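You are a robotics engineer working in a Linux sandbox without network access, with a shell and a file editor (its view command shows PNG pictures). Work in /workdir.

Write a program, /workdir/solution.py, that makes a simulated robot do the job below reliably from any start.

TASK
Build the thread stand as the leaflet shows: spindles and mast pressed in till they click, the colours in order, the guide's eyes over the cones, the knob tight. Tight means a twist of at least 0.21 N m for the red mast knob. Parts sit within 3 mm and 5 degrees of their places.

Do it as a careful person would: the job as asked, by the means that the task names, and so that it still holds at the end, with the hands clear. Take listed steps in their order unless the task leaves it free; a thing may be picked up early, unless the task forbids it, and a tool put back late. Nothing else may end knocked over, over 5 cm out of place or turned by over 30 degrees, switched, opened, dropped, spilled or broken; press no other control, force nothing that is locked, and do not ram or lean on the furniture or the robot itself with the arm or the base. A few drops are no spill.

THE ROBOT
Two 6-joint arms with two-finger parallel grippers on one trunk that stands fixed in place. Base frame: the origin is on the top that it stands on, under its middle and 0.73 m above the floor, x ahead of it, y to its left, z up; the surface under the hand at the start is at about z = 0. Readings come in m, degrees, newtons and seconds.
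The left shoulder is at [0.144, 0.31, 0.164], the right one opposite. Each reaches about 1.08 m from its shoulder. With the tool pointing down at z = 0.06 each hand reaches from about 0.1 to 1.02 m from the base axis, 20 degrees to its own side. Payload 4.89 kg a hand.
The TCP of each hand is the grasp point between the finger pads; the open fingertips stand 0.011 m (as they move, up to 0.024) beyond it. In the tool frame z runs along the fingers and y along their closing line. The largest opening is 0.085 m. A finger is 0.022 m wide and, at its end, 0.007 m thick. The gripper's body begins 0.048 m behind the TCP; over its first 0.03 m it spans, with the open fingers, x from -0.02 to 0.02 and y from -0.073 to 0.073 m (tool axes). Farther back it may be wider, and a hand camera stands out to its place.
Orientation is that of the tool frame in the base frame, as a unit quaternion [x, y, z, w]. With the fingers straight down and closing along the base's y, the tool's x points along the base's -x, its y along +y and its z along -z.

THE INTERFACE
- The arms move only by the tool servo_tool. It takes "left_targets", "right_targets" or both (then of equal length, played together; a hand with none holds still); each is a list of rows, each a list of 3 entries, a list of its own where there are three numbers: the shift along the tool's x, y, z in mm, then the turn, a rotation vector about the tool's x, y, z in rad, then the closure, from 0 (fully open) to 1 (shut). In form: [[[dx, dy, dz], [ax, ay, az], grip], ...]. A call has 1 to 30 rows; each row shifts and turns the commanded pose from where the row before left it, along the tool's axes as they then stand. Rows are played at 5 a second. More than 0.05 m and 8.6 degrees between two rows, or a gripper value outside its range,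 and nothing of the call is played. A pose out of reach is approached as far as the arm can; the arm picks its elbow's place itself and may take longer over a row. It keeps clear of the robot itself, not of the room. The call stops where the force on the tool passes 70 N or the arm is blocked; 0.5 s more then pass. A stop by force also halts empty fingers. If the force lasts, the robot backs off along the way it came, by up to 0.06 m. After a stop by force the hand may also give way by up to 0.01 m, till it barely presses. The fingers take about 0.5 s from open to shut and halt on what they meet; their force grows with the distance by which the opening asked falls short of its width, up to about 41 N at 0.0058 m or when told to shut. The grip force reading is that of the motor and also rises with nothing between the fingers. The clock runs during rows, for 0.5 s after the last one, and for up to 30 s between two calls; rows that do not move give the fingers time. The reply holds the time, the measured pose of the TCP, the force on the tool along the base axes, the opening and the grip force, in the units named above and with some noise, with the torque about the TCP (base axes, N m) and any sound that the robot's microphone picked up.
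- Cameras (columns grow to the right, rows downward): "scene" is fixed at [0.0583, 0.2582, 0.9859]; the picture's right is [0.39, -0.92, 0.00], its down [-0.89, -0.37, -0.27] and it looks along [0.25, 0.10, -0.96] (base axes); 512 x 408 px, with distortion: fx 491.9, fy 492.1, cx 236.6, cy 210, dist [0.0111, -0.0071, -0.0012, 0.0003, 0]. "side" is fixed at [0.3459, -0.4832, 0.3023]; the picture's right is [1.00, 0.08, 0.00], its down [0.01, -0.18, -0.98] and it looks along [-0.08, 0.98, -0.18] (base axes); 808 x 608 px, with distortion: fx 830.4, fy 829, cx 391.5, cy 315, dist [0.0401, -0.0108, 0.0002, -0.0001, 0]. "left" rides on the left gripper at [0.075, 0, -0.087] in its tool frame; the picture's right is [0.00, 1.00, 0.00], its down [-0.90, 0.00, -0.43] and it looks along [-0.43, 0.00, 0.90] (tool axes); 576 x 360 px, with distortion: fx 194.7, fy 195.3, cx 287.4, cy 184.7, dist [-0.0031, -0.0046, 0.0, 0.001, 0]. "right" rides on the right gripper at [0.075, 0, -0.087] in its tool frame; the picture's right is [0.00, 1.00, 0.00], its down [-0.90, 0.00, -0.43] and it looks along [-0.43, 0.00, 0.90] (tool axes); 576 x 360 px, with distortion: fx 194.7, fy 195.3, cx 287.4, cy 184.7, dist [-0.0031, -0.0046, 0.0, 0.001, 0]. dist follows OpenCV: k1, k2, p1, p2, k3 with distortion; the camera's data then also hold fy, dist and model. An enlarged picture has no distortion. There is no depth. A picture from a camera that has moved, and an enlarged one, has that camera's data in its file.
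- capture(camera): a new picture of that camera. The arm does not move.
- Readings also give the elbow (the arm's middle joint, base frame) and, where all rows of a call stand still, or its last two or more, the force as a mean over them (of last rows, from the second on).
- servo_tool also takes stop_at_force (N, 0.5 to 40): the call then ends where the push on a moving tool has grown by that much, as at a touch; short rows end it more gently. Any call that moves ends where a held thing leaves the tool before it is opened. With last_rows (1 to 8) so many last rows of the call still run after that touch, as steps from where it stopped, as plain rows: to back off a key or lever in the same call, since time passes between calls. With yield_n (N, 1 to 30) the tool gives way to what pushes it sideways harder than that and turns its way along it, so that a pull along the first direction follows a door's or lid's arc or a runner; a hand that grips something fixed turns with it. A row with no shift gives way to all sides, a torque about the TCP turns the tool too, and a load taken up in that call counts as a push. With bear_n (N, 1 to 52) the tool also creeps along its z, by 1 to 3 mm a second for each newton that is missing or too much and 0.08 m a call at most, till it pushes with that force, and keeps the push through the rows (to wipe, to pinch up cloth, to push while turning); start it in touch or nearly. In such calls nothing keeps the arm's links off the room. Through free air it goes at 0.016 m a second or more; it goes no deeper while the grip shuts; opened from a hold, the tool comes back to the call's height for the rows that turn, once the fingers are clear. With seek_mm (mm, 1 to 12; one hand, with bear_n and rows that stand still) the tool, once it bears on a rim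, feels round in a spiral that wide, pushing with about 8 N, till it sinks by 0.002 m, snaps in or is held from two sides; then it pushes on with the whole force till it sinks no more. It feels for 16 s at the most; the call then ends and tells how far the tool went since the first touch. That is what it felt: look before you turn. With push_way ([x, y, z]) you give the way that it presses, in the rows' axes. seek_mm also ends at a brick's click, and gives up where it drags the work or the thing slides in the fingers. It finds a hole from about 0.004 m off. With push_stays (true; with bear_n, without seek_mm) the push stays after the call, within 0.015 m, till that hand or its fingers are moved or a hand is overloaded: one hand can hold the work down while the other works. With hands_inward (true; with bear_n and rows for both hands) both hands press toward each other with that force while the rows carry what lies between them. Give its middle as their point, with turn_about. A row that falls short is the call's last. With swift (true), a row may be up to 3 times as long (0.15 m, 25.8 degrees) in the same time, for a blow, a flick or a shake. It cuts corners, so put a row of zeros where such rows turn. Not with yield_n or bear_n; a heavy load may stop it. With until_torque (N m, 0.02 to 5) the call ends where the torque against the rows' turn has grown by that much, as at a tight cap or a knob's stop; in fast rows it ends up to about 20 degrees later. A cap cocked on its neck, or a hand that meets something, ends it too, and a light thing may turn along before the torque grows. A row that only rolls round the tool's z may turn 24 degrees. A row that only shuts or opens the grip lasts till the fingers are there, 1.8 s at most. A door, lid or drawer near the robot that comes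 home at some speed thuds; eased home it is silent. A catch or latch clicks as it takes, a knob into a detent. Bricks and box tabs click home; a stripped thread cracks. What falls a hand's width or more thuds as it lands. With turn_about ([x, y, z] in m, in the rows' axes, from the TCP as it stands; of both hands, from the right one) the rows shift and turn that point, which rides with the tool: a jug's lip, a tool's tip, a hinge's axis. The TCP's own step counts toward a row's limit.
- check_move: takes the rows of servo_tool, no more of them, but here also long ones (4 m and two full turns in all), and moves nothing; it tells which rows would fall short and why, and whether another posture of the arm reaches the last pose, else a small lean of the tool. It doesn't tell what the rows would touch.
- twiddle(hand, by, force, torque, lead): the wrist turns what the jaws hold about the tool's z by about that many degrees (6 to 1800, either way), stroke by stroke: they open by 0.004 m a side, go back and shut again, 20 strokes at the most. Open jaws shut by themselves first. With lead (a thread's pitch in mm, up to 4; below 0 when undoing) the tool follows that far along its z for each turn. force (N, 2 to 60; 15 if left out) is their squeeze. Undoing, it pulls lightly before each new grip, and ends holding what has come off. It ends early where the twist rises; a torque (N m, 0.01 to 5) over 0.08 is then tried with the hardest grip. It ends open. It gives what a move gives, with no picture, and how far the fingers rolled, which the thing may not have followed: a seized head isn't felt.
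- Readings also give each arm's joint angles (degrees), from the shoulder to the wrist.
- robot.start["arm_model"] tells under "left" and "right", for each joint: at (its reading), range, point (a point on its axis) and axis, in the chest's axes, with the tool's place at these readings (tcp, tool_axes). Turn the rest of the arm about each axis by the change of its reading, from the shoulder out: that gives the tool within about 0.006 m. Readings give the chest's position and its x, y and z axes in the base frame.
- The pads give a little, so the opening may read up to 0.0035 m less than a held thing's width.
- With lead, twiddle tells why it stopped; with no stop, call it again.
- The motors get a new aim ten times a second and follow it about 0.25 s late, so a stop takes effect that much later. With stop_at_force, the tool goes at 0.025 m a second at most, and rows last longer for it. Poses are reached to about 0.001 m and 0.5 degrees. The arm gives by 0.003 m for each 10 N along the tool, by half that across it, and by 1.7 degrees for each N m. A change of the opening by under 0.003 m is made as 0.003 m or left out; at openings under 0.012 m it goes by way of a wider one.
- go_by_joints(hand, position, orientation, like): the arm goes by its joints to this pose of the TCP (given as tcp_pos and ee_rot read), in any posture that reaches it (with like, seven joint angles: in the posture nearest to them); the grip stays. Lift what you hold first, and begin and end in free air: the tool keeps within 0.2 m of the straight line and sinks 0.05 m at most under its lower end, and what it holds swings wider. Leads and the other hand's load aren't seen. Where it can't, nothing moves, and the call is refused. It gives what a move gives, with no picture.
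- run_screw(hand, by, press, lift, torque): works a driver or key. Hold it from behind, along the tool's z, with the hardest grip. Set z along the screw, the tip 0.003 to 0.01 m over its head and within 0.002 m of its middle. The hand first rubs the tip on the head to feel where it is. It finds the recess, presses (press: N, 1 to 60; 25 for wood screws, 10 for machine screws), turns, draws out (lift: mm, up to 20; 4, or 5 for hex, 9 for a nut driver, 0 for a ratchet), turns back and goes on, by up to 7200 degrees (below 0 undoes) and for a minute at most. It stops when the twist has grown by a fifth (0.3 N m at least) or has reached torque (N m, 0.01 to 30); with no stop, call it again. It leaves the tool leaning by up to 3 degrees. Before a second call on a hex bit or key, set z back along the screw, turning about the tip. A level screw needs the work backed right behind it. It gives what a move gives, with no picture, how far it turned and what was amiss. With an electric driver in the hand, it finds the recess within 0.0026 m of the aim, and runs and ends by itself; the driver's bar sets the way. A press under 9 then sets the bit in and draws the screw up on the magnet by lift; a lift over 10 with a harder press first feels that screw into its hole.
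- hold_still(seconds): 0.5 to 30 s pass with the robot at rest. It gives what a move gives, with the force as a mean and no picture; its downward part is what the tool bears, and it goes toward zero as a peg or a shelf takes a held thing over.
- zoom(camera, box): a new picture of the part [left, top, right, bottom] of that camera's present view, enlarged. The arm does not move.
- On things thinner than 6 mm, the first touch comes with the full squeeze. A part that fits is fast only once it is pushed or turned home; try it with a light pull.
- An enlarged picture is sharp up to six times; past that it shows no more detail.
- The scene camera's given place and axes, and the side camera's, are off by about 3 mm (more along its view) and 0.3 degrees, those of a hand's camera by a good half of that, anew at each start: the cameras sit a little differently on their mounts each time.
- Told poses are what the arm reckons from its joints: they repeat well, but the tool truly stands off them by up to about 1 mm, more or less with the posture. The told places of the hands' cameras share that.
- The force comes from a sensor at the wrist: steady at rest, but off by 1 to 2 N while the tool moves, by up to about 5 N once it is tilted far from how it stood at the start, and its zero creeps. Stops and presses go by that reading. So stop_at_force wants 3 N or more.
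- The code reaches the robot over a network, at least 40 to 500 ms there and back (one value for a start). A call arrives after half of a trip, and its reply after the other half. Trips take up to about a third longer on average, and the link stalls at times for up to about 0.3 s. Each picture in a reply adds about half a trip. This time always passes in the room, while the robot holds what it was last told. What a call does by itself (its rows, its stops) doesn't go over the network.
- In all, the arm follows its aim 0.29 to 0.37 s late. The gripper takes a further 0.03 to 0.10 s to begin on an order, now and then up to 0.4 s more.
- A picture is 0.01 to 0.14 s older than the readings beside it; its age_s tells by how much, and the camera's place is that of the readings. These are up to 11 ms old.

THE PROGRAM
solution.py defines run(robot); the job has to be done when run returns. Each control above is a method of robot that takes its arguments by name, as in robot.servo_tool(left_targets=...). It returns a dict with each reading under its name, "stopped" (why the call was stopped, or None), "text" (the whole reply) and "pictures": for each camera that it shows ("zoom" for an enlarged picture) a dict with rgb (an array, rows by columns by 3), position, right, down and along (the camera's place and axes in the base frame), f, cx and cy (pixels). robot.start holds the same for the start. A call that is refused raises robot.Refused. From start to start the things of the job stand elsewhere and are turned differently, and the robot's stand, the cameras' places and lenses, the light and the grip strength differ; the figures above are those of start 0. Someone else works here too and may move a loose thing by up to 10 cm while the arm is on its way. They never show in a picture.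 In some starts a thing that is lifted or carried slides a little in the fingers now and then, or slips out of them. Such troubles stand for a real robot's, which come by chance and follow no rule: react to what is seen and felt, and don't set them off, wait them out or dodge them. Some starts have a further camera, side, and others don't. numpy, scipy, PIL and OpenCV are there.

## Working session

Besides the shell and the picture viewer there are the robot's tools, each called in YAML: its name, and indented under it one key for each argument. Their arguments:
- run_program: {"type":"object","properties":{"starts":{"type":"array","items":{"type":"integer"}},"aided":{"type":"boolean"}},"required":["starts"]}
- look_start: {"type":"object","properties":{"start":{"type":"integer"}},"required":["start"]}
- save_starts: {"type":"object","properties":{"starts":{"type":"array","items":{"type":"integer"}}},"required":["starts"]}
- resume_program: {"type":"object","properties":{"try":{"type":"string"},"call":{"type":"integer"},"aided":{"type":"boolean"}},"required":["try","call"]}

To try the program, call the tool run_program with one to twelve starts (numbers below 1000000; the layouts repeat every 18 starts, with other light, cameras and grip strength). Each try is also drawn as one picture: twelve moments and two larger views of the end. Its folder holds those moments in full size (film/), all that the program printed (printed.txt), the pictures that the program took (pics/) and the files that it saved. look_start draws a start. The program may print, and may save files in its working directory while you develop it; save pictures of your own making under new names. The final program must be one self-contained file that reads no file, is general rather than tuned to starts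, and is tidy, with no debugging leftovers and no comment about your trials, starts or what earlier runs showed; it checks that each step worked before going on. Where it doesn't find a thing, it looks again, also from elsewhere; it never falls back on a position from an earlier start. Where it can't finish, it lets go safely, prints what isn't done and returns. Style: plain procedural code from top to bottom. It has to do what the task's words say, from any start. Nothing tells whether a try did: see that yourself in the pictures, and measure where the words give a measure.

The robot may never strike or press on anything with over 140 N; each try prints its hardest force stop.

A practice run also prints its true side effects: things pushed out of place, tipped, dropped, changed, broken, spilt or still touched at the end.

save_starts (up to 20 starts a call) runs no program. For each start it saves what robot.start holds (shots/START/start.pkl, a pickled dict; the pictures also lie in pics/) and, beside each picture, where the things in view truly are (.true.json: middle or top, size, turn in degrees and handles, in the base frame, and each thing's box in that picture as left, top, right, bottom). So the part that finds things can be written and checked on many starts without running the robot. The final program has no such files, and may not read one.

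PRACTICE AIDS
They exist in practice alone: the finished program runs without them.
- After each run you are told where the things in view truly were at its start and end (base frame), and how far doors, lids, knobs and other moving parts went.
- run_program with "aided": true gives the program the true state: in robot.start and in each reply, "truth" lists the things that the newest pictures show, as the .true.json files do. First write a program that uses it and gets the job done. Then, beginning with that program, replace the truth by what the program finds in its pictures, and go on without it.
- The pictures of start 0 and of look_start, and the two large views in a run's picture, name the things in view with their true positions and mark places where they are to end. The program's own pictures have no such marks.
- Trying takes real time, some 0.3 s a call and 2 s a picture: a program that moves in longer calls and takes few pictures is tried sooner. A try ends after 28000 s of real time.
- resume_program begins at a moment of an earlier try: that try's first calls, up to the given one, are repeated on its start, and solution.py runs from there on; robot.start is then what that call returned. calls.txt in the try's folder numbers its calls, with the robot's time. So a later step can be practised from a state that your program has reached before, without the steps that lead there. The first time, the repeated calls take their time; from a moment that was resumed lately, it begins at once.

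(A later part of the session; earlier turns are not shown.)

```bash
cd /workdir && cat src/10_geometry* src/20_shapes* src/30_vision*
```

```text
"""Builds the thread stand: spindles, cone holders, cones, mast, guide and knob, in the leaflet's order.

Parts are found by fitting their edge models to pictures. Every grasp and path is planned against a model of
both arms and of what was seen on the table. Lengths are in metres, angles in radians, poses are 4x4 matrices.
"""
from contextlib import suppress
from itertools import islice, product

import cv2
import numpy as np
from scipy.fft import fft2, ifft2
from scipy.spatial import ConvexHull
from scipy.spatial.transform import Rotation

MM = 0.001
DEG = np.pi / 180
X, Y, Z = np.eye(3)
HANDS = ("left", "right")


# ---------------------------------------------------------------- poses

def turn(axis, angle):
    return Rotation.from_rotvec(np.asarray(axis, float) * angle).as_matrix()


def pose(position=(0, 0, 0), rotation=np.eye(3)):
    T = np.eye(4)
    T[:3, :3] = rotation
    T[:3, 3] = position
    return T


def inverse(T):
    return pose(-T[:3, :3].T @ T[:3, 3], T[:3, :3].T)


def apply(T, points):
    return np.asarray(points) @ T[:3, :3].T + T[:3, 3]


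def shifted(T, by):
    return pose(T[:3, 3] + by, T[:3, :3])


def rotvec(R):
    return Rotation.from_matrix(R).as_rotvec()


def spin(degrees):
    return pose(rotation=turn(Z, degrees * DEG))


def yaw_of(T):
    return np.arctan2(T[1, 0], T[0, 0])


def lean_of(T):
    return np.arccos(np.clip(T[2, 2], -1, 1))


def levelled(T):
    return pose(T[:3, 3] * [1, 1, 0], turn(Z, yaw_of(T)))


def unit(v):
    return v / np.maximum(np.linalg.norm(v, axis=-1, keepdims=True), 1e-12)


def distance(a, b):
    return float(np.linalg.norm(a[:3, 3] - b[:3, 3]))


def angle_between(a, b):
    return float(np.linalg.norm(rotvec(a[:3, :3].T @ b[:3, :3])))


def spun_like(T, like, step):
    """The pose T, spun about its own z by whole steps (degrees) till it is most like another."""
    R = T[:3, :3].T @ like[:3, :3]
    return T @ spin(step * round(np.arctan2(R[1, 0] - R[0, 1], R[0, 0] + R[1, 1]) / DEG / step))


def between(A, B, share):
    """The pose at this share of the straight way from A to B."""
    return pose(A[:3, 3] + share * (B[:3, 3] - A[:3, 3]),
                A[:3, :3] @ turn(rotvec(A[:3, :3].T @ B[:3, :3]), share))


# ---------------------------------------------------------------- shapes of the parts (given in mm)
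# A shape holds edge points with their directions, tapers (whose outlines depend on the view),
# convex solids that hide what is behind them, and blocks (boxes and cylinders) for collision checks.

def shape(points=(), tangents=(), tapers=(), solids=(), blocks=()):
    return dict(points=np.reshape(points, (-1, 3)), tangents=np.reshape(tangents, (-1, 3)),
                tapers=list(tapers), solids=list(solids), blocks=list(blocks))


def join(*shapes):
    return shape(np.vstack([s["points"] for s in shapes]), np.vstack([s["tangents"] for s in shapes]),
                 *[sum((s[key] for s in shapes), []) for key in ("tapers", "solids", "blocks")])


def moved(s, T):
    R = T[:3, :3]
    return shape(apply(T, s["points"]), s["tangents"] @ R.T,
                 [(apply(T, a), ra, apply(T, b), rb) for a, ra, b, rb in s["tapers"]],
                 [(n @ R.T, d + n @ R.T @ T[:3, 3]) for n, d in s["solids"]],
                 [(T @ frame, half, is_round) for frame, half, is_round in s["blocks"]])


def at(s, x=0, y=0, z=0):
    return moved(s, pose(np.array([x, y, z]) * MM))


def line(a, b, step=2.5):
    a, b = np.array(a, float), np.array(b, float)
    n = max(1, int(np.linalg.norm(b - a) / step))
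    return shape((a + np.outer((np.arange(n) + 0.5) / n, b - a)) * MM, np.tile(unit(b - a), (n, 1)))


def outline(corners, z, step=2.5):
    return join(*[line((*a, z), (*b, z), step) for a, b in zip(corners, corners[1:] + corners[:1])])


def ring(radius, z):
    a = np.linspace(0, 2 * np.pi, int(np.clip(radius * 2.2, 16, 48)), endpoint=False)
    return shape(np.stack([radius * np.cos(a), radius * np.sin(a), z + 0 * a], 1) * MM,
                 np.stack([-np.sin(a), np.cos(a), 0 * a], 1))


def rectangle(wide, deep):
    return [(-wide / 2, -deep / 2), (wide / 2, -deep / 2), (wide / 2, deep / 2), (-wide / 2, deep / 2)]


def prism(corners, z0, z1):
    """The solid over a convex outline that runs counterclockwise."""
    c = np.array(corners, float)
    side = unit(np.roll(c, -1, 0) - c)
    normals = np.stack([side[:, 1], -side[:, 0], 0 * side[:, 0]], 1)
    return shape(solids=[(np.vstack([normals, Z, -Z]), np.r_[(normals[:, :2] * c).sum(1), z1, -z0] * MM)])


def block(wide, deep, z0, z1, is_round=False):
    return shape(blocks=[(pose(Z * (z0 + z1) / 2 * MM), np.array([wide, deep, z1 - z0]) / 2 * MM, is_round)])


def bar(wide, deep, z0, z1, step=2.5):
    c = rectangle(wide, deep)
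    return join(outline(c, z0, step), outline(c, z1, step), prism(c, z0, z1), block(wide, deep, z0, z1),
                *[line((*p, z0), (*p, z1), 1.5 * step) for p in c])


def taper(r0, z0, r1, z1):
    a = np.linspace(0, 2 * np.pi, 12, endpoint=False)
    slope = (r0 - r1) / (z1 - z0)
    normals = np.stack([np.cos(a), np.sin(a), slope + 0 * a], 1)
    solid = (np.vstack([normals, Z, -Z]), np.r_[0 * a + 0.96 * r0 + slope * z0, z1, -z0] * MM)
    wide = 2 * max(r0, r1)
    return join(shape(tapers=[(Z * z0 * MM, r0 * MM, Z * z1 * MM, r1 * MM)], solids=[solid]),
                block(wide, wide, z0, z1, True))


def disc(r0, z0, r1, z1):
    return join(taper(r0, z0, r1, z1), ring(r0, z0), ring(r1, z1))


def rounded(corners, radii):
    """An outline whose corners are replaced by arcs."""
    c = np.array(corners, float)
    out = []
    for before, here, after, radius in zip(np.roll(c, 1, 0), c, np.roll(c, -1, 0), radii):
        u, v = unit(before - here), unit(after - here)
        half = np.arccos(u @ v) / 2
        middle = here + unit(u + v) * radius / np.sin(half)
        first = np.arctan2(*(here + u * radius / np.tan(half) - middle)[::-1])
        for a in first + np.linspace(0, np.pi - 2 * half, 2 + int((np.pi - 2 * half) / 0.35)):
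            out.append(tuple(middle + radius * np.array([np.cos(a), np.sin(a)])))
    return out


def below(s, z):
    """The same shape, hiding nothing above z, so that the rim of a chamfered hole stays in view."""
    return dict(s, solids=[(n, np.r_[d[:-2], z * MM, d[-1]]) for n, d in s["solids"]])


SOCKET_X, SOCKET_Y, MAST_Y = (-68, 0, 68), -24.6, 39.4      # on the base, whose y points to the mast
RACK_X = (-75.5, -25.5, 24.5, 77.5)                         # three spindles, then the mast
PLATE = rounded([(-105, -62.5), (105, -62.5), (105, 27.3), (29.7, 62.5), (-29.7, 62.5), (-105, 27.3)],
                [22, 30, 20, 20, 20, 20])
BOSS = join(below(taper(13, 16, 12, 33.6), 31.5), ring(12, 33.6), ring(5.15, 32.4))
EYE = join(disc(9, 0, 9, 9), ring(2.8, 9), ring(2.8, 0))
LOBES = [tuple((15 + 0.85 * np.cos(8 * a)) * np.array([np.cos(a), np.sin(a)])) for a in np.arange(48) * np.pi / 24]
SHAPES = {
    "base": join(outline(PLATE, 14, 5), prism(PLATE, 0, 14), at(block(210, 90, -8, 16), 0, -17.5),
                 at(block(130, 36, -8, 16), 0, 45), *[at(BOSS, x, SOCKET_Y) for x in SOCKET_X],
                 at(join(below(bar(24.8, 24.8, 16, 42), 39.5), outline(rectangle(14.5, 14.5), 40.3)), 0, MAST_Y)),
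    "spindle": join(dict(taper(5, 1, 5, 89), blocks=[]), block(10, 10, 0, 90, True), ring(5, 1), ring(5, 89), ring(4.1, 90)),
    "holder": join(disc(28, 0, 28, 4), taper(17, 4, 17, 17), taper(17, 17, 13.5, 36), ring(17, 4),
                   ring(13.5, 36), ring(5.4, 36), ring(5.4, 0)),
    "cone": join(taper(26, 0, 26, 6), ring(26, 0), taper(26, 6, 20, 95), ring(20, 95), disc(10.5, 95, 9, 108),
                 ring(5.9, 108)),
    "mast": join(bar(14, 14, 0, 200, 4), bar(10, 10, 200, 216), taper(2.9, 216, 2.9, 228), ring(2.2, 228)),
    "guide": join(bar(25, 25, 0, 18), outline(rectangle(10.5, 10.5), 18), at(bar(12, 43, 0, 8), 0, -34),
                  *[at(bar(51, 9.7, 0, 8.3), x, -64) for x in (-34, 34)], *[at(EYE, x, -64) for x in SOCKET_X]),
    "knob": join(outline(LOBES, 19.5), outline(LOBES, 5), dict(taper(14.2, 5, 14.2, 19.5), tapers=[], blocks=[]),
                 block(32, 32, 0, 20, True)),
    "rack": bar(210, 60, 0, 34, 6),
    "drum": join(disc(43, 0, 43, 3), taper(36, 3, 36, 52), ring(33, 52), ring(11.5, 52)),
    "roll": join(disc(48, 0, 48, 48), ring(37, 48)),
    "leaflet": join(moved(join(outline(rectangle(420, 305), 0, 10), prism(rectangle(420, 305), -2, 0),
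                               block(420, 305, -40, 0)), pose((0, 0.0763, 0.132), turn(X, 60 * DEG))),
                    at(block(420, 90, 0, 180), 0, 148)),
}


# ---------------------------------------------------------------- fitting shapes to pictures

MOUNTS = {}       # camera -> correction of its told pose, in its own axes


def make_view(name, picture):
    """A picture without distortion, with its camera's pose."""
    rgb, f, middle = picture["rgb"], picture["f"], np.array([picture["cx"], picture["cy"]])
    if "dist" in picture:
        lens = np.array([[f, 0, middle[0]], [0, picture.get("fy", f), middle[1]], [0, 0, 1]])
        ideal = np.array([[f, 0, middle[0]], [0, f, middle[1]], [0, 0, 1]])
        maps = cv2.initUndistortRectifyMap(lens, np.array(picture["dist"]), None, ideal, rgb.shape[1::-1], 5)
        rgb = cv2.remap(rgb, *maps, cv2.INTER_CUBIC, borderMode=cv2.BORDER_REPLICATE)
    axes = np.stack([picture["right"], picture["down"], picture["along"]], 1)
    told = pose(picture["position"], Rotation.from_matrix(axes).as_matrix())
    image = cv2.GaussianBlur(rgb.astype(np.float32), (0, 0), 0.7)
    gx, gy = cv2.Scharr(image, -1, 1, 0) / 32, cv2.Scharr(image, -1, 0, 1) / 32
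    grain = float(np.median(np.sqrt((gx ** 2 + gy ** 2).sum(2))))
    return dict(name=name, image=image, gx=gx, gy=gy, grain=max(grain, 0.8), f=f, middle=middle, told=told,
                camera=told @ MOUNTS.setdefault(name, np.eye(4)), size=np.array(rgb.shape[1::-1]), hiders=[], mask=None)


def project(view, points):
    """Pixels and depths of points."""
    p = (points - view["camera"][:3, 3]) @ view["camera"][:3, :3]
    return view["middle"] + view["f"] * p[..., :2] / np.maximum(p[..., 2:], 1e-3), p[..., 2]


def unproject(view, pixels, height):
    """Where the rays through pixels meet a level plane."""
    pixels = np.asarray(pixels, float)
    rays = np.concatenate([(pixels - view["middle"]) / view["f"], np.ones(pixels.shape[:-1] + (1,))], -1)
    rays = rays @ view["camera"][:3, :3].T
    eye = view["camera"][:3, 3]
    return eye + rays * ((height - eye[2]) / np.minimum(rays[..., 2:], -1e-3))


def sample(image, pixels):
    flat = pixels.reshape(len(pixels), -1, 2).astype(np.float32)
    values = cv2.remap(image, flat, None, cv2.INTER_LINEAR, borderMode=cv2.BORDER_REPLICATE)
    return values.reshape(pixels.shape[:-1] + image.shape[2:])


def hidden(points, eye, solids):
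    """Which points cannot be seen from the eye because of these solids."""
    out = np.zeros(len(points), bool)
    for normals, offsets in solids:
        start = points @ normals.T - (offsets - 0.25 * MM)
        end = eye @ normals.T - (offsets - 0.25 * MM)
        with np.errstate(divide="ignore", invalid="ignore"):
            cross = start / (start - end)
        enter = np.where(start > 0, np.where(end > 0, 2, cross), 0).max(1)
        leave = np.where(end > 0, np.where(start > 0, -1, cross), 1).min(1)
        out |= enter < leave
    return out


def in_sight(view, points, solids=()):
    pixels, depth = project(view, points)
    seen = (depth > 0.02) & (pixels > 3).all(1) & (pixels < view["size"] - 4).all(1)
    if view["mask"] is not None:
        seen[seen] = view["mask"][pixels[seen, 1].astype(int), pixels[seen, 0].astype(int)] == 0
    seen[seen] = ~hidden(points[seen], view["camera"][:3, 3], list(solids) + view["hiders"])
    return seen


def edges_of(s, eye):
    """Edge points and directions of a shape, with the outlines of its tapers as seen from the eye."""
    points, tangents = [s["points"]], [s["tangents"]]
    for a, ra, b, rb in s["tapers"]:
        length = np.linalg.norm(b - a)
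        axis, slope = (b - a) / length, (ra - rb) / length
        along = (eye - a) @ axis
        across = eye - a - along * axis
        cosine = (ra - slope * along) / max(np.linalg.norm(across), 1e-6)
        if abs(cosine) < 0.98:
            n = max(1, int(length / (3 * MM)))
            for sign in (-1, 1):
                out = cosine * unit(across) + sign * np.sqrt(1 - cosine ** 2) * np.cross(axis, unit(across))
                run = b + rb * out - a - ra * out
                points.append(a + ra * out + np.outer((np.arange(n) + 0.5) / n, run))
                tangents.append(np.tile(unit(run), (n, 1)))
    return np.vstack(points), np.vstack(tangents)


def visible_edges(view, s, others=()):
    """Visible edge points of a placed shape, their directions, and their share of what could be in view."""
    eye = view["camera"][:3, 3]
    points, tangents = edges_of(s, eye)
    facing = ~hidden(points, eye, s["solids"]) & (np.abs((unit(points - eye) * tangents).sum(1)) < 0.97)
    points, tangents = points[facing], tangents[facing]
    seen = in_sight(view, points, others)
    return points[seen], tangents[seen], seen.mean() if len(seen) else 0.0


def edge_pixels(view, points, tangents):
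    """Pixels, normals in the picture, and pixels per metre of edge points."""
    pixels, depth = project(view, points)
    way = unit(project(view, points + 1e-4 * tangents)[0] - pixels)
    return pixels, np.stack([way[:, 1], -way[:, 0]], 1), view["f"] / depth


def seek_edges(view, pixels, normals, reach):
    """For each pixel, the offset along its normal to the likeliest edge within reach, and that edge's strength."""
    steps = np.arange(-np.ceil(reach) - 1, np.ceil(reach) + 1.1, 0.5 if reach < 6 else 1.0)
    ways = np.stack([-normals[:, 1], normals[:, 0]], 1)
    slope = 0
    for aside in (-1.5, 0, 1.5):
        spots = (pixels + aside * ways)[:, None] + steps[:, None] * normals[:, None]
        slope = slope + (sample(view["gx"], spots) * normals[:, None, :1]
                         + sample(view["gy"], spots) * normals[:, None, 1:]) / 3
    power = np.linalg.norm(slope, axis=2) / view["grain"]
    before, here, after = power[:, :-2], power[:, 1:-1], power[:, 2:]
    peaks = np.where((here >= before) & (here > after), here, 0)
    best = (peaks / (peaks + 4) * np.exp(-0.7 * (steps[1:-1] / reach) ** 2)).argmax(1)
    a, b, c = (v[np.arange(len(best)), best] for v in (before, here, after))
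    offsets = steps[1:-1][best] + (steps[1] - steps[0]) * np.clip(0.5 * (a - c) / np.minimum(a - 2 * b + c, -1e-6), -1, 1)
    return offsets, peaks[np.arange(len(best)), best]


def edge_terms(view, points, tangents, reach):
    """Weighted equations that pull edge points onto the picture's edges: a gradient per point and a misfit."""
    pixels, normals, scale = edge_pixels(view, points, tangents)
    reach = max(reach * float(np.median(scale)), 2.0)
    offsets, power = seek_edges(view, pixels, normals, reach)
    weights = np.clip((power - 1.2) / 3, 0, 1) * np.maximum(1 - (offsets / (reach + 0.5)) ** 2, 0) ** 2
    inside = np.concatenate([normals, -((pixels - view["middle"]) * normals).sum(1, keepdims=True) / view["f"]], 1)
    gradients = scale[:, None] * inside @ view["camera"][:3, :3].T
    noise = np.hypot(max(1.5, reach / 2), 0.4 * MM * scale)
    return gradients * (np.sqrt(weights) / noise)[:, None], offsets * np.sqrt(weights) / noise


def twisted(T, twist):
    return pose(T[:3, 3] + twist[:3], turn(twist[3:], 1) @ T[:3, :3])


def twist_between(A, B):
    return np.r_[B[:3, 3] - A[:3, 3], rotvec(B[:3, :3] @ A[:3, :3].T)]


def stiffness(spread):
    return np.diag(1 / (np.reshape(spread, (-1, 6)) * np.repeat([MM, DEG], 3)).ravel() ** 2)


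def fit(s, T, views, spread, reaches=(3, 2, 1.2, 0.8, 0.6), others=(), axes=np.eye(3), pivot=(0, 0, 0)):
    """Moves a shape from pose T till its edges lie on those of the views.

    spread says how far the pivot may shift along, and the shape turn about, each of the axes (mm and degrees).
    """
    s, T = at(s, *-np.array(pivot) / MM), T @ pose(pivot)
    frame = np.kron(np.eye(2), axes)
    prior = frame @ stiffness(spread) @ frame.T
    first = T
    for reach in reaches:
        placed = moved(s, T)
        edges = [(view, apply(inverse(T), p), t @ T[:3, :3])
                 for view in views for p, t, _ in [visible_edges(view, placed, others)] if len(p)]
        for _ in range(3):
            H, g = prior, -prior @ twist_between(first, T)
            for view, points, tangents in edges:
                points = apply(T, points)
                gradients, misfit = edge_terms(view, points, tangents @ T[:3, :3].T, reach * MM)
                J = np.hstack([gradients, np.cross(points - T[:3, 3], gradients)])
                H, g = H + J.T @ J, g + J.T @ misfit
            T = twisted(T, np.linalg.solve(H, g))
    return T @ pose(-np.array(pivot))


def agreement(s, T, views, others=()):
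    """How well the views show a shape at T (0 to 1), and how many full sights of it they amount to."""
    total = weight = sights = 0.0
    for view in views:
        points, tangents, share = visible_edges(view, moved(s, T), others)
        if len(points) >= 8:
            pixels, normals, scale = edge_pixels(view, points, tangents)
            near = max(1.0, 0.5 * MM * float(np.median(scale)))
            offsets, power = seek_edges(view, pixels, normals, near)
            hits = np.clip((power - 1.2) / 1.5, 0, 1) * (np.abs(offsets) < near)
            sharp = share * min(float(np.median(scale)), 2000)
            total, weight, sights = total + sharp * hits.mean(), weight + sharp, sights + share
    return total / max(weight, 1e-9), sights


def calibrate(shapes, poses, views, trust, reaches):
    """Finds how the cameras truly sit, together with the poses of shapes on the table that their views show."""
    cameras = sorted({view["name"] for view in views})
    first = poses = list(poses) + [MOUNTS[name] for name in cameras]
    prior = stiffness([[30, 30, 0.5, 0.15, 0.15, 10]] * len(shapes) + [
        trust * np.array([2, 2, 2, 0.2, 0.2, 0.2] if name in HANDS else [4, 4, 12, 0.4, 0.4, 0.4]) for name in cameras])
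    for reach in reaches:
        placed = [moved(s, T) for s, T in zip(shapes, poses)]
        edges = [(i, view, apply(inverse(poses[i]), p), t @ poses[i][:3, :3]) for i in range(len(shapes)) for view in views
                 for p, t, _ in [visible_edges(view, placed[i], sum((o["solids"] for o in placed if o is not placed[i]), []))]
                 if len(p)]
        for _ in range(3):
            H, g = prior.copy(), -prior @ np.concatenate([twist_between(A, B) for A, B in zip(first, poses)])
            for i, view, points, tangents in edges:
                points, j = apply(poses[i], points), len(shapes) + cameras.index(view["name"])
                far = reach * MM * (1 if view["name"] in HANDS else 1.8)
                gradients, misfit = edge_terms(view, points, tangents @ poses[i][:3, :3].T, far)
                own = gradients @ view["camera"][:3, :3]
                J = np.hstack([gradients, np.cross(points - poses[i][:3, 3], gradients),
                               -own, -np.cross(apply(inverse(view["camera"]), points), own)])
                columns = np.r_[6 * i:6 * i + 6, 6 * j:6 * j + 6]
                H[np.ix_(columns, columns)] += J.T @ J
                g[columns] += J.T @ misfit
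            poses = [twisted(T, step) for T, step in zip(poses, np.linalg.solve(H, g).reshape(-1, 6))]
            MOUNTS.update(zip(cameras, poses[len(shapes):]))
            for view in views:
                view["camera"] = view["told"] @ MOUNTS[view["name"]]
    return poses[:len(shapes)]


def redness(s, T, views):
    """How much red outweighs green on a shape, from -1 to 1."""
    colours = [np.ones((1, 3))]
    for view in views:
        points = visible_edges(view, moved(s, T))[0]
        if len(points):
            pixels = project(view, points)[0]
            colours.append(sample(view["image"], (pixels + pixels.mean(0))[:, None] / 2)[:, 0])
    colours = np.vstack(colours) + 4
    return float(np.median((colours[:, 0] - colours[:, 1]) / (colours[:, 0] + colours[:, 1])))
```

```bash
cd /workdir && cat src/40* src/45* src/50*
```

```text
# ---------------------------------------------------------------- the arms: kinematics and bodies

STATE = dict(robot=None, reading=None, arm={}, opening={}, aim={}, held={}, busy="left", calibrated=set(), heard="",
             berth=0.0, mishaps=[])


def read_arm_model(start):
    for hand in HANDS:
        model = start["arm_model"][hand]
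        p = np.array(model["point"])[[0, 1, 3, 4, 5, 6]]
        tcp, across = np.array(model["tcp"]), np.array(model["axis"][1])
        out = across * np.sign(across @ (p[1] - p[0]))
        STATE["arm"][hand] = dict(
            foot=p[0] + start["chest position"], side=np.sign(p[0][1]), shoulder=out @ (p[1] - p[0]),
            fore_offset=out @ (p[2] - p[0]), wrist_offset=out @ (p[4] - p[0]),
            upper=np.linalg.norm(np.cross(p[2] - p[1], out)), fore=np.linalg.norm(p[3] - p[2]),
            wrist=abs((p[5] - p[4]) @ np.array(model["axis"][5])),
            tool=(tcp - p[4]) @ np.array(model["tool_axes"])[:, 2],
            limits=np.array(model["range"])[[0, 1, 3, 4, 5, 6]] * DEG)
    SHAPES.update(posts=fixed_posts(), plate=at(bar(196, 60, 80, 110), -23))
    SHAPES["robot"] = join(SHAPES["posts"], SHAPES["plate"])


def joints(hand):
    return np.array(STATE["reading"][hand + "_joint angles"])[[0, 1, 3, 4, 5, 6]] * DEG


def tool_pose(hand):
    r = STATE["reading"]
    return pose(r[hand + "_tcp_pos"], Rotation.from_quat(r[hand + "_ee_rot"]).as_matrix())


def arm_plane(arm, pan):
    """The level direction in which an arm points, and the one in which its shoulder sticks out."""
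    heading = -arm["side"] * pan
    return (np.stack([np.cos(heading), np.sin(heading), 0 * pan], -1),
            arm["side"] * np.stack([np.sin(heading), -np.cos(heading), 0 * pan], -1))


def forward(hand, q):
    """For rows of joint angles: the tool's poses, and the arm as rods (link, ends, radius, number of balls)."""
    arm, q = STATE["arm"][hand], np.atleast_2d(q)
    ahead, out = arm_plane(arm, q[:, 0])

    def way(angle):
        return np.sin(angle)[:, None] * ahead + np.cos(angle)[:, None] * Z

    pitch = q[:, 1] + q[:, 2] - q[:, 3]
    elbow = arm["foot"] + arm["upper"] * way(q[:, 1])
    wrist = elbow + arm["fore"] * way(q[:, 1] + q[:, 2])
    hinge = way(pitch + np.pi / 2)
    centre = wrist + arm["wrist_offset"] * out + arm["wrist"] * hinge
    z = np.cos(q[:, 4:5]) * out - np.sin(q[:, 4:5]) * way(pitch)
    x = -np.cos(q[:, 5:6]) * hinge + arm["side"] * np.sin(q[:, 5:6]) * np.cross(z, hinge)
    T = np.tile(np.eye(4), (len(q), 1, 1))
    T[:, :3, :] = np.stack([x, np.cross(z, x), z, centre + arm["tool"] * z], 2)
    foot, fore = arm["foot"] + 0 * out, way(q[:, 1] + q[:, 2])
    return T, [(0, foot + 0.06 * out, foot + 0.162 * out, 0.068, 3),
               (1, foot + arm["shoulder"] * out, elbow + arm["shoulder"] * out, 0.058, 9),
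               (2, elbow + 0.02 * out, elbow + 0.155 * out, 0.064, 4),
               (3, elbow + arm["fore_offset"] * out, wrist + arm["fore_offset"] * out, 0.047, 10),
               (3, wrist + 0.005 * out - 0.08 * fore, wrist + 0.005 * out + 0.016 * fore, 0.066, 4),
               (4, wrist + 0.04 * out, wrist + arm["wrist_offset"] * out, 0.044, 4),
               (5, centre - (arm["wrist"] + 0.02) * hinge, centre, 0.044, 4),
               (6, centre - 0.02 * z, centre + 0.08 * z, 0.044, 4)]


def solve_joints(hand, T):
    """The joint angles, in the posture that the arms start in, for a tool pose; None if it is out of reach."""
    arm, z = STATE["arm"][hand], T[:3, 2]
    centre = T[:3, 3] - arm["tool"] * z - arm["foot"]
    level = np.hypot(centre[0], centre[1])
    if level < arm["wrist_offset"] + 0.02:
        return None
    pan = -arm["side"] * np.arctan2(centre[1], centre[0]) - np.arcsin(arm["wrist_offset"] / level)
    ahead, out = arm_plane(arm, pan)
    pitch = np.arctan2(-z @ ahead, -z[2])
    hinge = np.cos(pitch) * ahead - np.sin(pitch) * Z
    wrist = centre - arm["wrist"] * hinge
    r, h = wrist @ ahead, wrist[2]
    cosine = (r * r + h * h - arm["upper"] ** 2 - arm["fore"] ** 2) / (2 * arm["upper"] * arm["fore"])
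    if abs(cosine) > 1:
        return None
    elbow = np.arccos(cosine)
    lift = np.arctan2(r, h) - np.arctan2(arm["fore"] * np.sin(elbow), arm["upper"] + arm["fore"] * cosine)
    q = np.array([pan, lift, elbow, lift + elbow - pitch, np.arccos(np.clip(z @ out, -1, 1)),
                  np.arctan2(arm["side"] * T[:3, 0] @ np.cross(z, hinge), -T[:3, 0] @ hinge)])
    return q if within_limits(hand, q) else None


def safe_limits(hand):
    """The joints' ranges, kept off their ends and off the stretched arm and the straight wrist."""
    limits = STATE["arm"][hand]["limits"] + [4 * DEG, -4 * DEG]
    limits[2], limits[4] = (20 * DEG, 157 * DEG), (20 * DEG, 160 * DEG)
    return limits


def within_limits(hand, q):
    limits = safe_limits(hand)
    return bool(((q >= limits[:, 0]) & (q <= limits[:, 1])).all())


def fingertip(opening):
    """How far the fingertips stand beyond the TCP; they swing forward as they close."""
    return np.sqrt(0.05715 ** 2 - (opening / 2 - 0.0052) ** 2) - 0.0328


def gripper_balls(opening):
    """The gripper as balls (x, y, z, radius) in the tool frame."""
    half, tip = opening / 2 / MM, fingertip(opening) / MM
    low, high = np.array([half + 21, tip - 50]), np.array([min(55 + half / 3, 61), -63 - 0.55 * half])
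    balls = [(0, 0, -120, 41), (0, 0, -142, 41), (82, 0, -99, 20), (52, 0, -120, 13),
             (-44, 0, -91, 17), (-44, 0, -111, 17)]
    for s in (-1, 1):
        balls += [(0, s * 13, -67, 20), (0, s * 22, -86, 22)]
        balls += [(0, s * y, z, 15) for share in (0.33, 0.66, 1) for y, z in [low + share * (high - low)]]
        for t in (-1, 1):
            balls += [(t * 9, s * (half + 3.5), tip - 2, 2.5), (t * 7, s * (half + 7), tip - 47, 12),
                      (t * 4, s * low[0], low[1], 11)]
            balls += [(t * 5, s * (half + 6.5), tip - back, 6.5) for back in (8, 19, 30)]
    return np.array(balls, float) * MM


def surface_balls(s):
    """Small balls all over a shape's blocks."""
    balls = []
    for frame, half, is_round in s["blocks"]:
        x, y, z = (np.linspace(-h, h, 2 + int(h / 0.009)) for h in half)
        a = np.linspace(0, 2 * np.pi, 4 + int(half[0] / 0.003), endpoint=False)
        rim = (np.stack([np.cos(a), np.sin(a)], 1) * half[0] if is_round else
               [(u, v) for u in x for v in y if abs(u) == half[0] or abs(v) == half[1]])
        balls += list(apply(frame, [(u, v, w) for u, v in rim for w in z]))
    return np.c_[balls, np.full(len(balls), MM)]


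def body_balls(hand, q, opening, load=None):
    """Centres (rows, balls, 3) and radii of an arm's balls, and the link that each belongs to.

    Links 0 to 6 run from the shoulder to the wrist; 7 is the gripper and 8 its load (kind, pose in the tool).
    """
    T, rods = forward(hand, q)
    groups = [gripper_balls(opening)]
    if load is not None:
        balls = surface_balls(SHAPES[load[0]])
        groups.append(np.c_[apply(load[1], balls[:, :3]), balls[:, 3]])
    centres = [a[:, None] + np.linspace(0, 1, n)[:, None] * (b - a)[:, None] for _, a, b, _, n in rods]
    centres += [g[:, :3] @ T[:, :3, :3].transpose(0, 2, 1) + T[:, None, :3, 3] for g in groups]
    radii = [np.full(n, r) for *_, r, n in rods] + [g[:, 3] for g in groups]
    links = [np.full(len(r), link) for link, r in zip([rod[0] for rod in rods] + [7, 8], radii)]
    return np.concatenate(centres, 1), np.concatenate(radii), np.concatenate(links)


def fixed_posts():
    """The arms' feet, and the trunk with its pole."""
    feet = [at(join(taper(76, 0, 76, 100), taper(62, 100, 62, 240)), *arm["foot"][:2] / MM)
            for arm in STATE["arm"].values()]
    pole = moved(taper(30, 0, 30, 1000), pose((-0.008, 0, 0.1), turn(Y, -12.5 * DEG)))
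    return join(*feet, taper(56, 0, 56, 85), pole)


def block_gaps(centres, blocks):
    """The distance of each point to the nearest of these boxes and cylinders."""
    gaps = np.full(centres.shape[:-1], 1.0)
    for frame, half, is_round in blocks:
        d = np.abs((centres - frame[:3, 3]) @ frame[:3, :3])
        if is_round:
            a, b, c = np.hypot(d[..., 0], d[..., 1]) - half[0], -1.0, d[..., 2] - half[2]
        else:
            a, b, c = d[..., 0] - half[0], d[..., 1] - half[1], d[..., 2] - half[2]
        outside = np.sqrt(np.maximum(a, 0) ** 2 + np.maximum(b, 0) ** 2 + np.maximum(c, 0) ** 2)
        gaps = np.minimum(gaps, outside + np.minimum(np.maximum(np.maximum(a, b), c), 0))
    return gaps


def ball_gaps(centres, radii, others, other_radii):
    """For each row, the least gap between two sets of balls."""
    squares = ((centres ** 2).sum(-1)[:, :, None] + (others ** 2).sum(-1)[:, None]
               - 2 * centres @ others.transpose(0, 2, 1))
    return (np.sqrt(np.maximum(squares, 0)) - radii[:, None] - other_radii).min((1, 2))


# ---------------------------------------------------------------- what is known of the room and the things

CONES = ("pink cone", "cream cone", "teal cone")          # in the order of the sockets
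SPINDLES = ("spindle 1", "spindle 2", "spindle 3")
HOLDERS = ("holder 1", "holder 2", "holder 3")
RODS = ("spindle", "mast")
BYSTANDERS = ("drum", "roll", "leaflet 1", "leaflet 2")
ON_TABLE = ("base", *BYSTANDERS, "rack", "guide", *CONES, *HOLDERS, "knob")
THINGS = {}       # name -> its pose T, the thing that it sits on, and whether it is lost from view
ROOM = dict(wall=None, back=0.68, cameras=[], area=None)      # y of the left wall, x of the back wall


class Trouble(Exception):
    """A step did not work out as planned."""


def other(hand):
    return HANDS[hand == "left"]


def kind_of(name):
    return next(word for word in name.split() if word in SHAPES)


def shape_of(name):
    return SHAPES[kind_of(name)]


def placed_shape(name):
    return moved(shape_of(name), THINGS[name]["T"])


def note(name, T, on=None):
    """Notes where a thing is; what sits on it goes along."""
    for child in family(name)[1:]:
        note(child, T @ inverse(THINGS[name]["T"]) @ THINGS[child]["T"], name)
    THINGS[name] = dict(T=T, on=on, lost=False)


def family(name):
    return [name] + [child for child, thing in THINGS.items() if thing["on"] == name]


def assembly(name):
    """The shape of a thing together with what sits on it."""
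    return join(shape_of(name), *[moved(placed_shape(child), inverse(THINGS[name]["T"])) for child in family(name)[1:]])


def lose(name):
    for member in family(name):
        THINGS[member] = dict(THINGS[member], lost=True, on=None if member == name else name)


def hand_with(name):
    return next((hand for hand, load in STATE["held"].items() if load["name"] == name), None)


def make_seat(on, place, rim=0.0):
    """A place (mm) on another thing or on the table, and the height at which a part begins to go into it."""
    return dict(on=on, T=pose(np.array(place) * MM), depth=max(rim - place[2], 0) * MM)


def seat_pose(seat):
    return THINGS[seat["on"]]["T"] @ seat["T"] if seat["on"] else seat["T"]


def sitter(seat):
    """The name of the thing in a seat, if there is one."""
    return next((name for name in standing() if THINGS[name]["on"] == seat["on"]
                 and distance(THINGS[name]["T"], seat_pose(seat)) < 3.5 * MM), None)


def rack_seats(name):
    """The holes of the rack that this part fits."""
    holes = {"spindle": RACK_X[:3], "mast": RACK_X[3:]}.get(kind_of(name), ())
    return [make_seat("rack", (x, 0, 10), 34) for x in holes if "rack" in standing()]


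def standing(skip=()):
    """The names of the things whose places are known and that are in no hand."""
    return [name for name, thing in THINGS.items() if name not in skip and not hand_with(name) and not thing["lost"]]


def blocks_around(*skip):
    return [block for name in standing(skip) for block in placed_shape(name)["blocks"]]


def solids_around(*skip):
    """What may hide a thing: the other things, what the hands hold, and the robot's fixed body."""
    shapes = [placed_shape(name) for name in standing(skip)] + [SHAPES["robot"]]
    shapes += [moved(shape_of(load["name"]), tool_pose(hand) @ load["grip"])
               for hand, load in STATE["held"].items() if load["name"] not in skip]
    return [solid for s in shapes for solid in s["solids"]]


def corners_of(s):
    return surface_balls(s)[:, :3]


def has_place(name, T, gap=-0.006):
    """Whether a thing could be at T with this gap to the others."""
    s = moved(shape_of(name), T)
    points = np.vstack([corners_of(s)] + [frame[:3, 3] for frame, _, _ in s["blocks"]])
    return (block_gaps(points, blocks_around(*family(name)) + SHAPES["robot"]["blocks"]).min() > gap
            and ROOM["wall"] + 0.01 - points[:, 1].max() > gap)


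# ---------------------------------------------------------------- clearance and paths

RANDOM = np.random.default_rng(0)


def cruise():
    """Hands and loads travel above this height: over everything low, and over the mast while its place is unknown."""
    return 0.125 if "mast" in standing() or hand_with("mast") else 0.26


def load_of(hand):
    load = STATE["held"].get(hand)
    return load and (kind_of(load["name"]), load["grip"])


def setting(hand, skip=(), alone=False, **changes):
    """Everything that a clearance check needs; alone leaves out the other arm."""
    o = other(hand)
    centres, radii, _ = body_balls(o, joints(o), STATE["opening"][o], load_of(o))
    room = [(pose(Y * (ROOM["wall"] + 0.997)), np.array([3, 1, 3.0]), False),
            (pose(X * (ROOM["back"] + 1)), np.array([1, 3, 3.0]), False)]
    room += [(pose(p), np.full(3, 0.06), True) for p in ROOM["cameras"]] + SHAPES["plate"]["blocks"]
    return dict(dict(hand=hand, opening=STATE["opening"][hand], load=load_of(hand), blocks=room + blocks_around(*skip),
                     neighbour=None if alone else (centres, radii), lowest=-1), **changes)


def clearance(scene, q):
    """For each row of joint angles, the least room to spare around the arm, its gripper and its load."""
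    centres, radii, link = body_balls(scene["hand"], q, scene["opening"], scene["load"])
    heights, hand = centres[..., 2] - radii, link >= 7
    wide = radii + np.select([link == 8, link == 7], [0.002, 0.026], 0.014)     # the robot keeps this far from itself
    berth = np.where((link >= 3) & (link <= 5), STATE["berth"], 0)              # extra room for the forearm and wrist
    rooms = [(block_gaps(centres, scene["blocks"]) - radii - berth).min(1),
             (heights * np.where(radii < 0.007, 4, 1)).min(1),                  # fingertips may come near the table
             np.where(heights[:, hand].min(1) < scene["lowest"], -1, 1),
             (block_gaps(centres[:, link >= 2], SHAPES["posts"]["blocks"]) - wide[link >= 2]).min(1),
             ball_gaps(centres[:, link >= 5], wide[link >= 5], centres[:, link <= 1], radii[link <= 1]),
             ball_gaps(centres[:, hand], wide[hand], centres[:, link == 3], radii[link == 3])]
    if scene["neighbour"] is not None:
        rooms.append(ball_gaps(centres, wide, *scene["neighbour"]))
    return np.min(rooms, 0)


def lowest_point(scene, q):
    centres, radii, link = body_balls(scene["hand"], q, scene["opening"], scene["load"])
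    return (centres[..., 2] - radii)[:, link >= 7].min()


def straight(hand, *poses, step=0.012):
    """Joint angles along straight lines through tool poses; None if a piece is out of reach."""
    path = [solve_joints(hand, poses[0])]
    for A, B in zip(poses, poses[1:]):
        n = 1 + int(max(distance(A, B) / step, angle_between(A, B) * 0.15 / step))
        path += [solve_joints(hand, between(A, B, (i + 1) / n)) for i in range(n)]
    if any(q is None for q in path) or np.abs(np.diff(path, axis=0)).max(initial=0) > 25 * DEG:
        return None


def sweep(q0, q1):
    """Joint angles from q0 to q1 in steps of about a centimetre at the hand."""
    n = 1 + int(np.linalg.norm((q1 - q0) * [0.7, 0.7, 0.6, 0.4, 0.4, 0.12]) / 0.014)
    return np.linspace(q0, q1, n + 1)


def is_clear(scene, path, margin):
    return all(clearance(scene, piece).min() >= margin for piece in (path[len(path) // 8::6], path) if len(piece))


def way_out(scene, q, margin):
    """A short way from q up to cruising height and this much room; it never comes nearer to things than it starts."""
    hand, room, T = scene["hand"], clearance(scene, q)[0], forward(scene["hand"], q)[0][0]

    def lack(room_there, q_there):
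        return max(margin - room_there, 0) + 0.06 * max(cruise() - lowest_point(scene, q_there), 0)

    best = lack(room, q), room, np.array([q])
    outward = unit((T[:3, 3] - STATE["arm"][hand]["foot"]) * [1, 1, 0])
    for far in (0.02, 0.04, 0.07, 0.1, 0.13, 0.17):
        for way in (Z, -T[:3, 2], unit(Z + outward), outward, unit(Z - Y), unit(Z - X), unit(Z - outward)):
            path = straight(hand, T, shifted(T, far * way)) if best[0] > 0 else None
            rooms = clearance(scene, path) if path is not None else [-1]
            if min(rooms) >= min(room, 0.006) - MM and lack(rooms[-1], path[-1]) < max(best[0] - MM, 1e-6):
                best = lack(rooms[-1], path[-1]), rooms[-1], path
    return best[1:]


def search_path(scene, q0, q1, margin):
    """Grows a tree from each end till the two meet, then cuts the corners."""
    limits = safe_limits(scene["hand"])
    low = np.maximum(np.minimum(q0, q1) - 0.7, limits[:, 0])
    high = np.minimum(np.maximum(q0, q1) + 0.7, limits[:, 1])
    trees = [[[q0]], [[q1]]]
    for attempt in range(300):
        goal, branches = RANDOM.uniform(low, high), [None, None]
        for side in (attempt % 2, 1 - attempt % 2):
            branch = min(trees[side], key=lambda b: np.linalg.norm((b[-1] - goal) * [1, 1, 1, 0.6, 0.6, 0.2]))
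            steps = sweep(branch[-1], goal)[::2]
            blocked = np.flatnonzero(clearance(scene, steps) < margin)
            if len(blocked) and blocked[0] < 4:
                break
            goal = steps[blocked[0] - 2] if len(blocked) else goal
            branches[side] = branch + [goal]
            trees[side].append(branches[side])
        if None not in branches and np.allclose(branches[0][-1], branches[1][-1]):
            corners = branches[0] + branches[1][-2::-1]
            path = np.vstack([sweep(a, b) for a, b in zip(corners, corners[1:])])
            for _ in range(25):
                i, j = np.sort(RANDOM.integers(len(path), size=2))
                if is_clear(scene, sweep(path[i], path[j]), margin):
                    path = np.vstack([path[:i], sweep(path[i], path[j]), path[j + 1:]])
            return path
    return None


def plan_path(scene, q0, q1):
    """Joint angles along a clear way: straight if it can be, else over the things, else around them."""
    hand = scene["hand"]
    T0, T1 = forward(hand, [q0, q1])[0]
    direct = straight(hand, T0, T1) if distance(T0, T1) < 0.15 else None
    ends = clearance(scene, [q0, q1]).min()
    if direct is not None and is_clear(scene, direct, np.clip(ends - 2 * MM, min(ends, 3 * MM) - 1e-4, 0.015)):
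        return direct
    for wish in (0.02, 0.008):
        (room0, first), (room1, last) = way_out(scene, q0, wish), way_out(scene, q1, wish)
        margin = min(room0, room1, wish) - MM
        if margin < 0:
            return None
        a, b = first[-1], last[-1]
        above = dict(scene, lowest=min(cruise(), lowest_point(scene, [a, b])) - 0.005)
        ends = forward(hand, [a, b])[0]
        ways = [[a, b]]
        for height in np.arange(min(ends[:, 2, 3]) + 0.04, 0.56, 0.05):
            for bulge in (0, 0.08):
                raised = [solve_joints(hand, shifted(T, Z * max(height - T[2, 3], 0) + bulge * unit(
                    (T[:3, 3] - STATE["arm"][hand]["foot"]) * [1, 1, 0]))) for T in ends]
                if raised[0] is not None and raised[1] is not None:
                    ways.append([a, *raised, b])
        paths = (np.vstack([sweep(u, v) for u, v in zip(way, way[1:])]) for way in ways)
        path = next((p for p in paths if is_clear(above, p, margin)), None)
        if path is None:
            path = search_path(above, a, b, margin)
        if path is not None:
            return np.vstack([first, path, last[::-1]])
    return None


# ---------------------------------------------------------------- moving

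def call(control, **arguments):
    reply = getattr(STATE["robot"], control)(**arguments)
    if "t" in reply:
        STATE["reading"] = reply
    STATE["heard"] += " ".join(row for row in reply["text"].splitlines() if row.startswith("heard"))
    log_call(control, arguments, reply)  #D
    return reply


def rows_along(hand, poses, start):
    closure = 1.0 if hand in STATE["held"] else float(np.clip(1 - STATE["opening"][hand] / 0.085, 0, 1))
    steps = [inverse(A) @ B for A, B in zip([start] + list(poses), poses)]
    return [[(step[:3, 3] / MM).tolist(), rotvec(step[:3, :3]).tolist(), closure] for step in steps]


def in_reach(hand, paths):
    """Whether the robot itself agrees that the arm can go along these paths, one after the other."""
    counts = [min(len(path), 2 + int(18 * len(path) / sum(map(len, paths)))) for path in paths]
    stops = np.vstack([path[np.linspace(0, len(path) - 1, n + 1).astype(int)[1:]] for path, n in zip(paths, counts)])
    try:
        rows = rows_along(hand, list(forward(hand, stops)[0]), tool_pose(hand))
        return "fall short" not in call("check_move", **{hand + "_targets": rows})["text"]
    except STATE["robot"].Refused:
        return True


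def aimed(hand):
    """Where the motors aim: near the last goal, unless the tool stands well off that."""
    T = tool_pose(hand)
    aim = STATE["aim"].get(hand, T)
    return between(aim, T, 0.3) if distance(aim, T) < 1.2 * MM and angle_between(aim, T) < DEG else T


def play(hand, poses, **options):
    """Sends the tool through poses, one a row; returns the last reply."""
    rows = rows_along(hand, poses, aimed(hand))
    STATE["aim"][hand], leaning = poses[-1], "leant on" in STATE["reading"].get("text", "")
    for first in range(0, len(rows), 30):
        reply = call("servo_tool", **{hand + "_targets": rows[first:first + 30]}, **options)
        load = STATE["held"].get(hand)
        if load and ("left the tool" in (reply["stopped"] or "") or reply[hand + "_width"] < 0.4 * load["width"]):
            THINGS[load["name"]] = dict(T=tool_pose(hand) @ load["grip"], on=None, lost=True)
            del STATE["held"][hand]
            raise Trouble(f"the {load['name']} is not between the fingers")
        if "leant on" in reply["text"] and not leaning:
            STATE["berth"] += 0.01
            reply = dict(reply, stopped="the arm touched something")
        if reply["stopped"]:
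            break
    return reply


def follow(hand, path, goal):
    """Plays a path of joint angles, easing in and out."""
    T = forward(hand, path)[0]
    turns = Rotation.from_matrix(T[:-1, :3, :3].transpose(0, 2, 1) @ T[1:, :3, :3]).magnitude()
    cost = np.maximum.reduce([np.linalg.norm(np.diff(T[:, :3, 3], axis=0), axis=1) / 0.036, turns / (7.5 * DEG),
                              np.abs(np.diff(path, axis=0)).max(1) / (10 * DEG)])
    marks = np.r_[0, np.cumsum(cost + 1e-9)]
    weights = np.r_[0.35, 0.7, np.ones(int(np.ceil(max(marks[-1] - 2.1, 0)))), 0.7, 0.35]
    stops = np.cumsum(weights) / weights.sum() * marks[-1]
    poses = list(forward(hand, np.stack([np.interp(stops, marks, angle) for angle in path.T], 1))[0])
    reply = play(hand, poses[:-1] + [goal])
    if reply["stopped"] or distance(tool_pose(hand), goal) > 0.012:
        raise Trouble(f"the {hand} arm did not get through ({reply['stopped']})")


def path_to(scene, start, goal):
    q0, q1 = solve_joints(scene["hand"], start), solve_joints(scene["hand"], goal)
    return None if q1 is None else plan_path(scene, joints(scene["hand"]) if q0 is None else q0, q1)


def travel(hand, goal):
    """Takes the tool to a pose along a clear way."""
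    path = path_to(setting(hand), tool_pose(hand), goal)
    if path is None:
        raise Trouble(f"no clear way for the {hand} arm")
    follow(hand, path, goal)


def slide(hand, goal, step=0.02, **options):
    """Takes the tool straight to a pose, in rows of at most this length."""
    start = aimed(hand)
    n = 1 + int(max(distance(start, goal) / step, angle_between(start, goal) / (5 * DEG)))
    return play(hand, [between(start, goal, (i + 1) / n) for i in range(n)], **options)


def settle(hand, goal):
    """Slides to a pose through free air and corrects what is left of the way."""
    for near in (0.5, 1.2, 1.2):
        if distance(tool_pose(hand), goal) < near * MM and angle_between(tool_pose(hand), goal) < near * DEG:
            break
        if slide(hand, goal)["stopped"]:
            raise Trouble(f"the {hand} arm was stopped")


def set_fingers(hand, opening):
    STATE["opening"][hand] = opening
    return play(hand, [aimed(hand)])


def facing(position, heading, tilt=0):
    """A tool pose with the fingers down, the camera toward this heading, and the fingertips swung toward it."""
    return pose(position, turn(Z, heading + np.pi) @ turn(Y, tilt) @ np.diag([-1.0, 1, -1]))


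def make_way(hand, poses):
    """Parks the other arm well away from where this one is to work."""
    STATE["busy"], idle, scene = hand, other(hand), setting(other(hand))
    angles = [q for T in poses for q in [solve_joints(hand, T)] if q is not None]
    centres, radii, _ = body_balls(hand, angles, 0.085, load_of(hand))

    def gap(q):
        return ball_gaps(centres, radii, *body_balls(idle, q, scene["opening"], scene["load"])[:2]).min()

    if gap(joints(idle)) > 0.08:
        return
    places = []
    for heading, out, height in product(np.arange(-75, 76, 15) * DEG, (0.3, 0.42), (0.38, 0.5, 0.64)):
        T = facing(STATE["arm"][idle]["foot"] + [out * np.cos(heading), out * np.sin(heading), 0], heading + np.pi)
        T[2, 3] = height
        q = solve_joints(idle, T)
        if q is not None and abs(T[1, 3]) < 0.52 and clearance(scene, q)[0] > 0.02:
            places.append((min(gap(q), 0.2) - 0.01 * np.abs(q - joints(idle)).sum(), T))
    for _, T in sorted(places, key=lambda place: -place[0])[:4]:
        path = path_to(scene, tool_pose(idle), T)
        if path is not None:
            return follow(idle, path, T)
```

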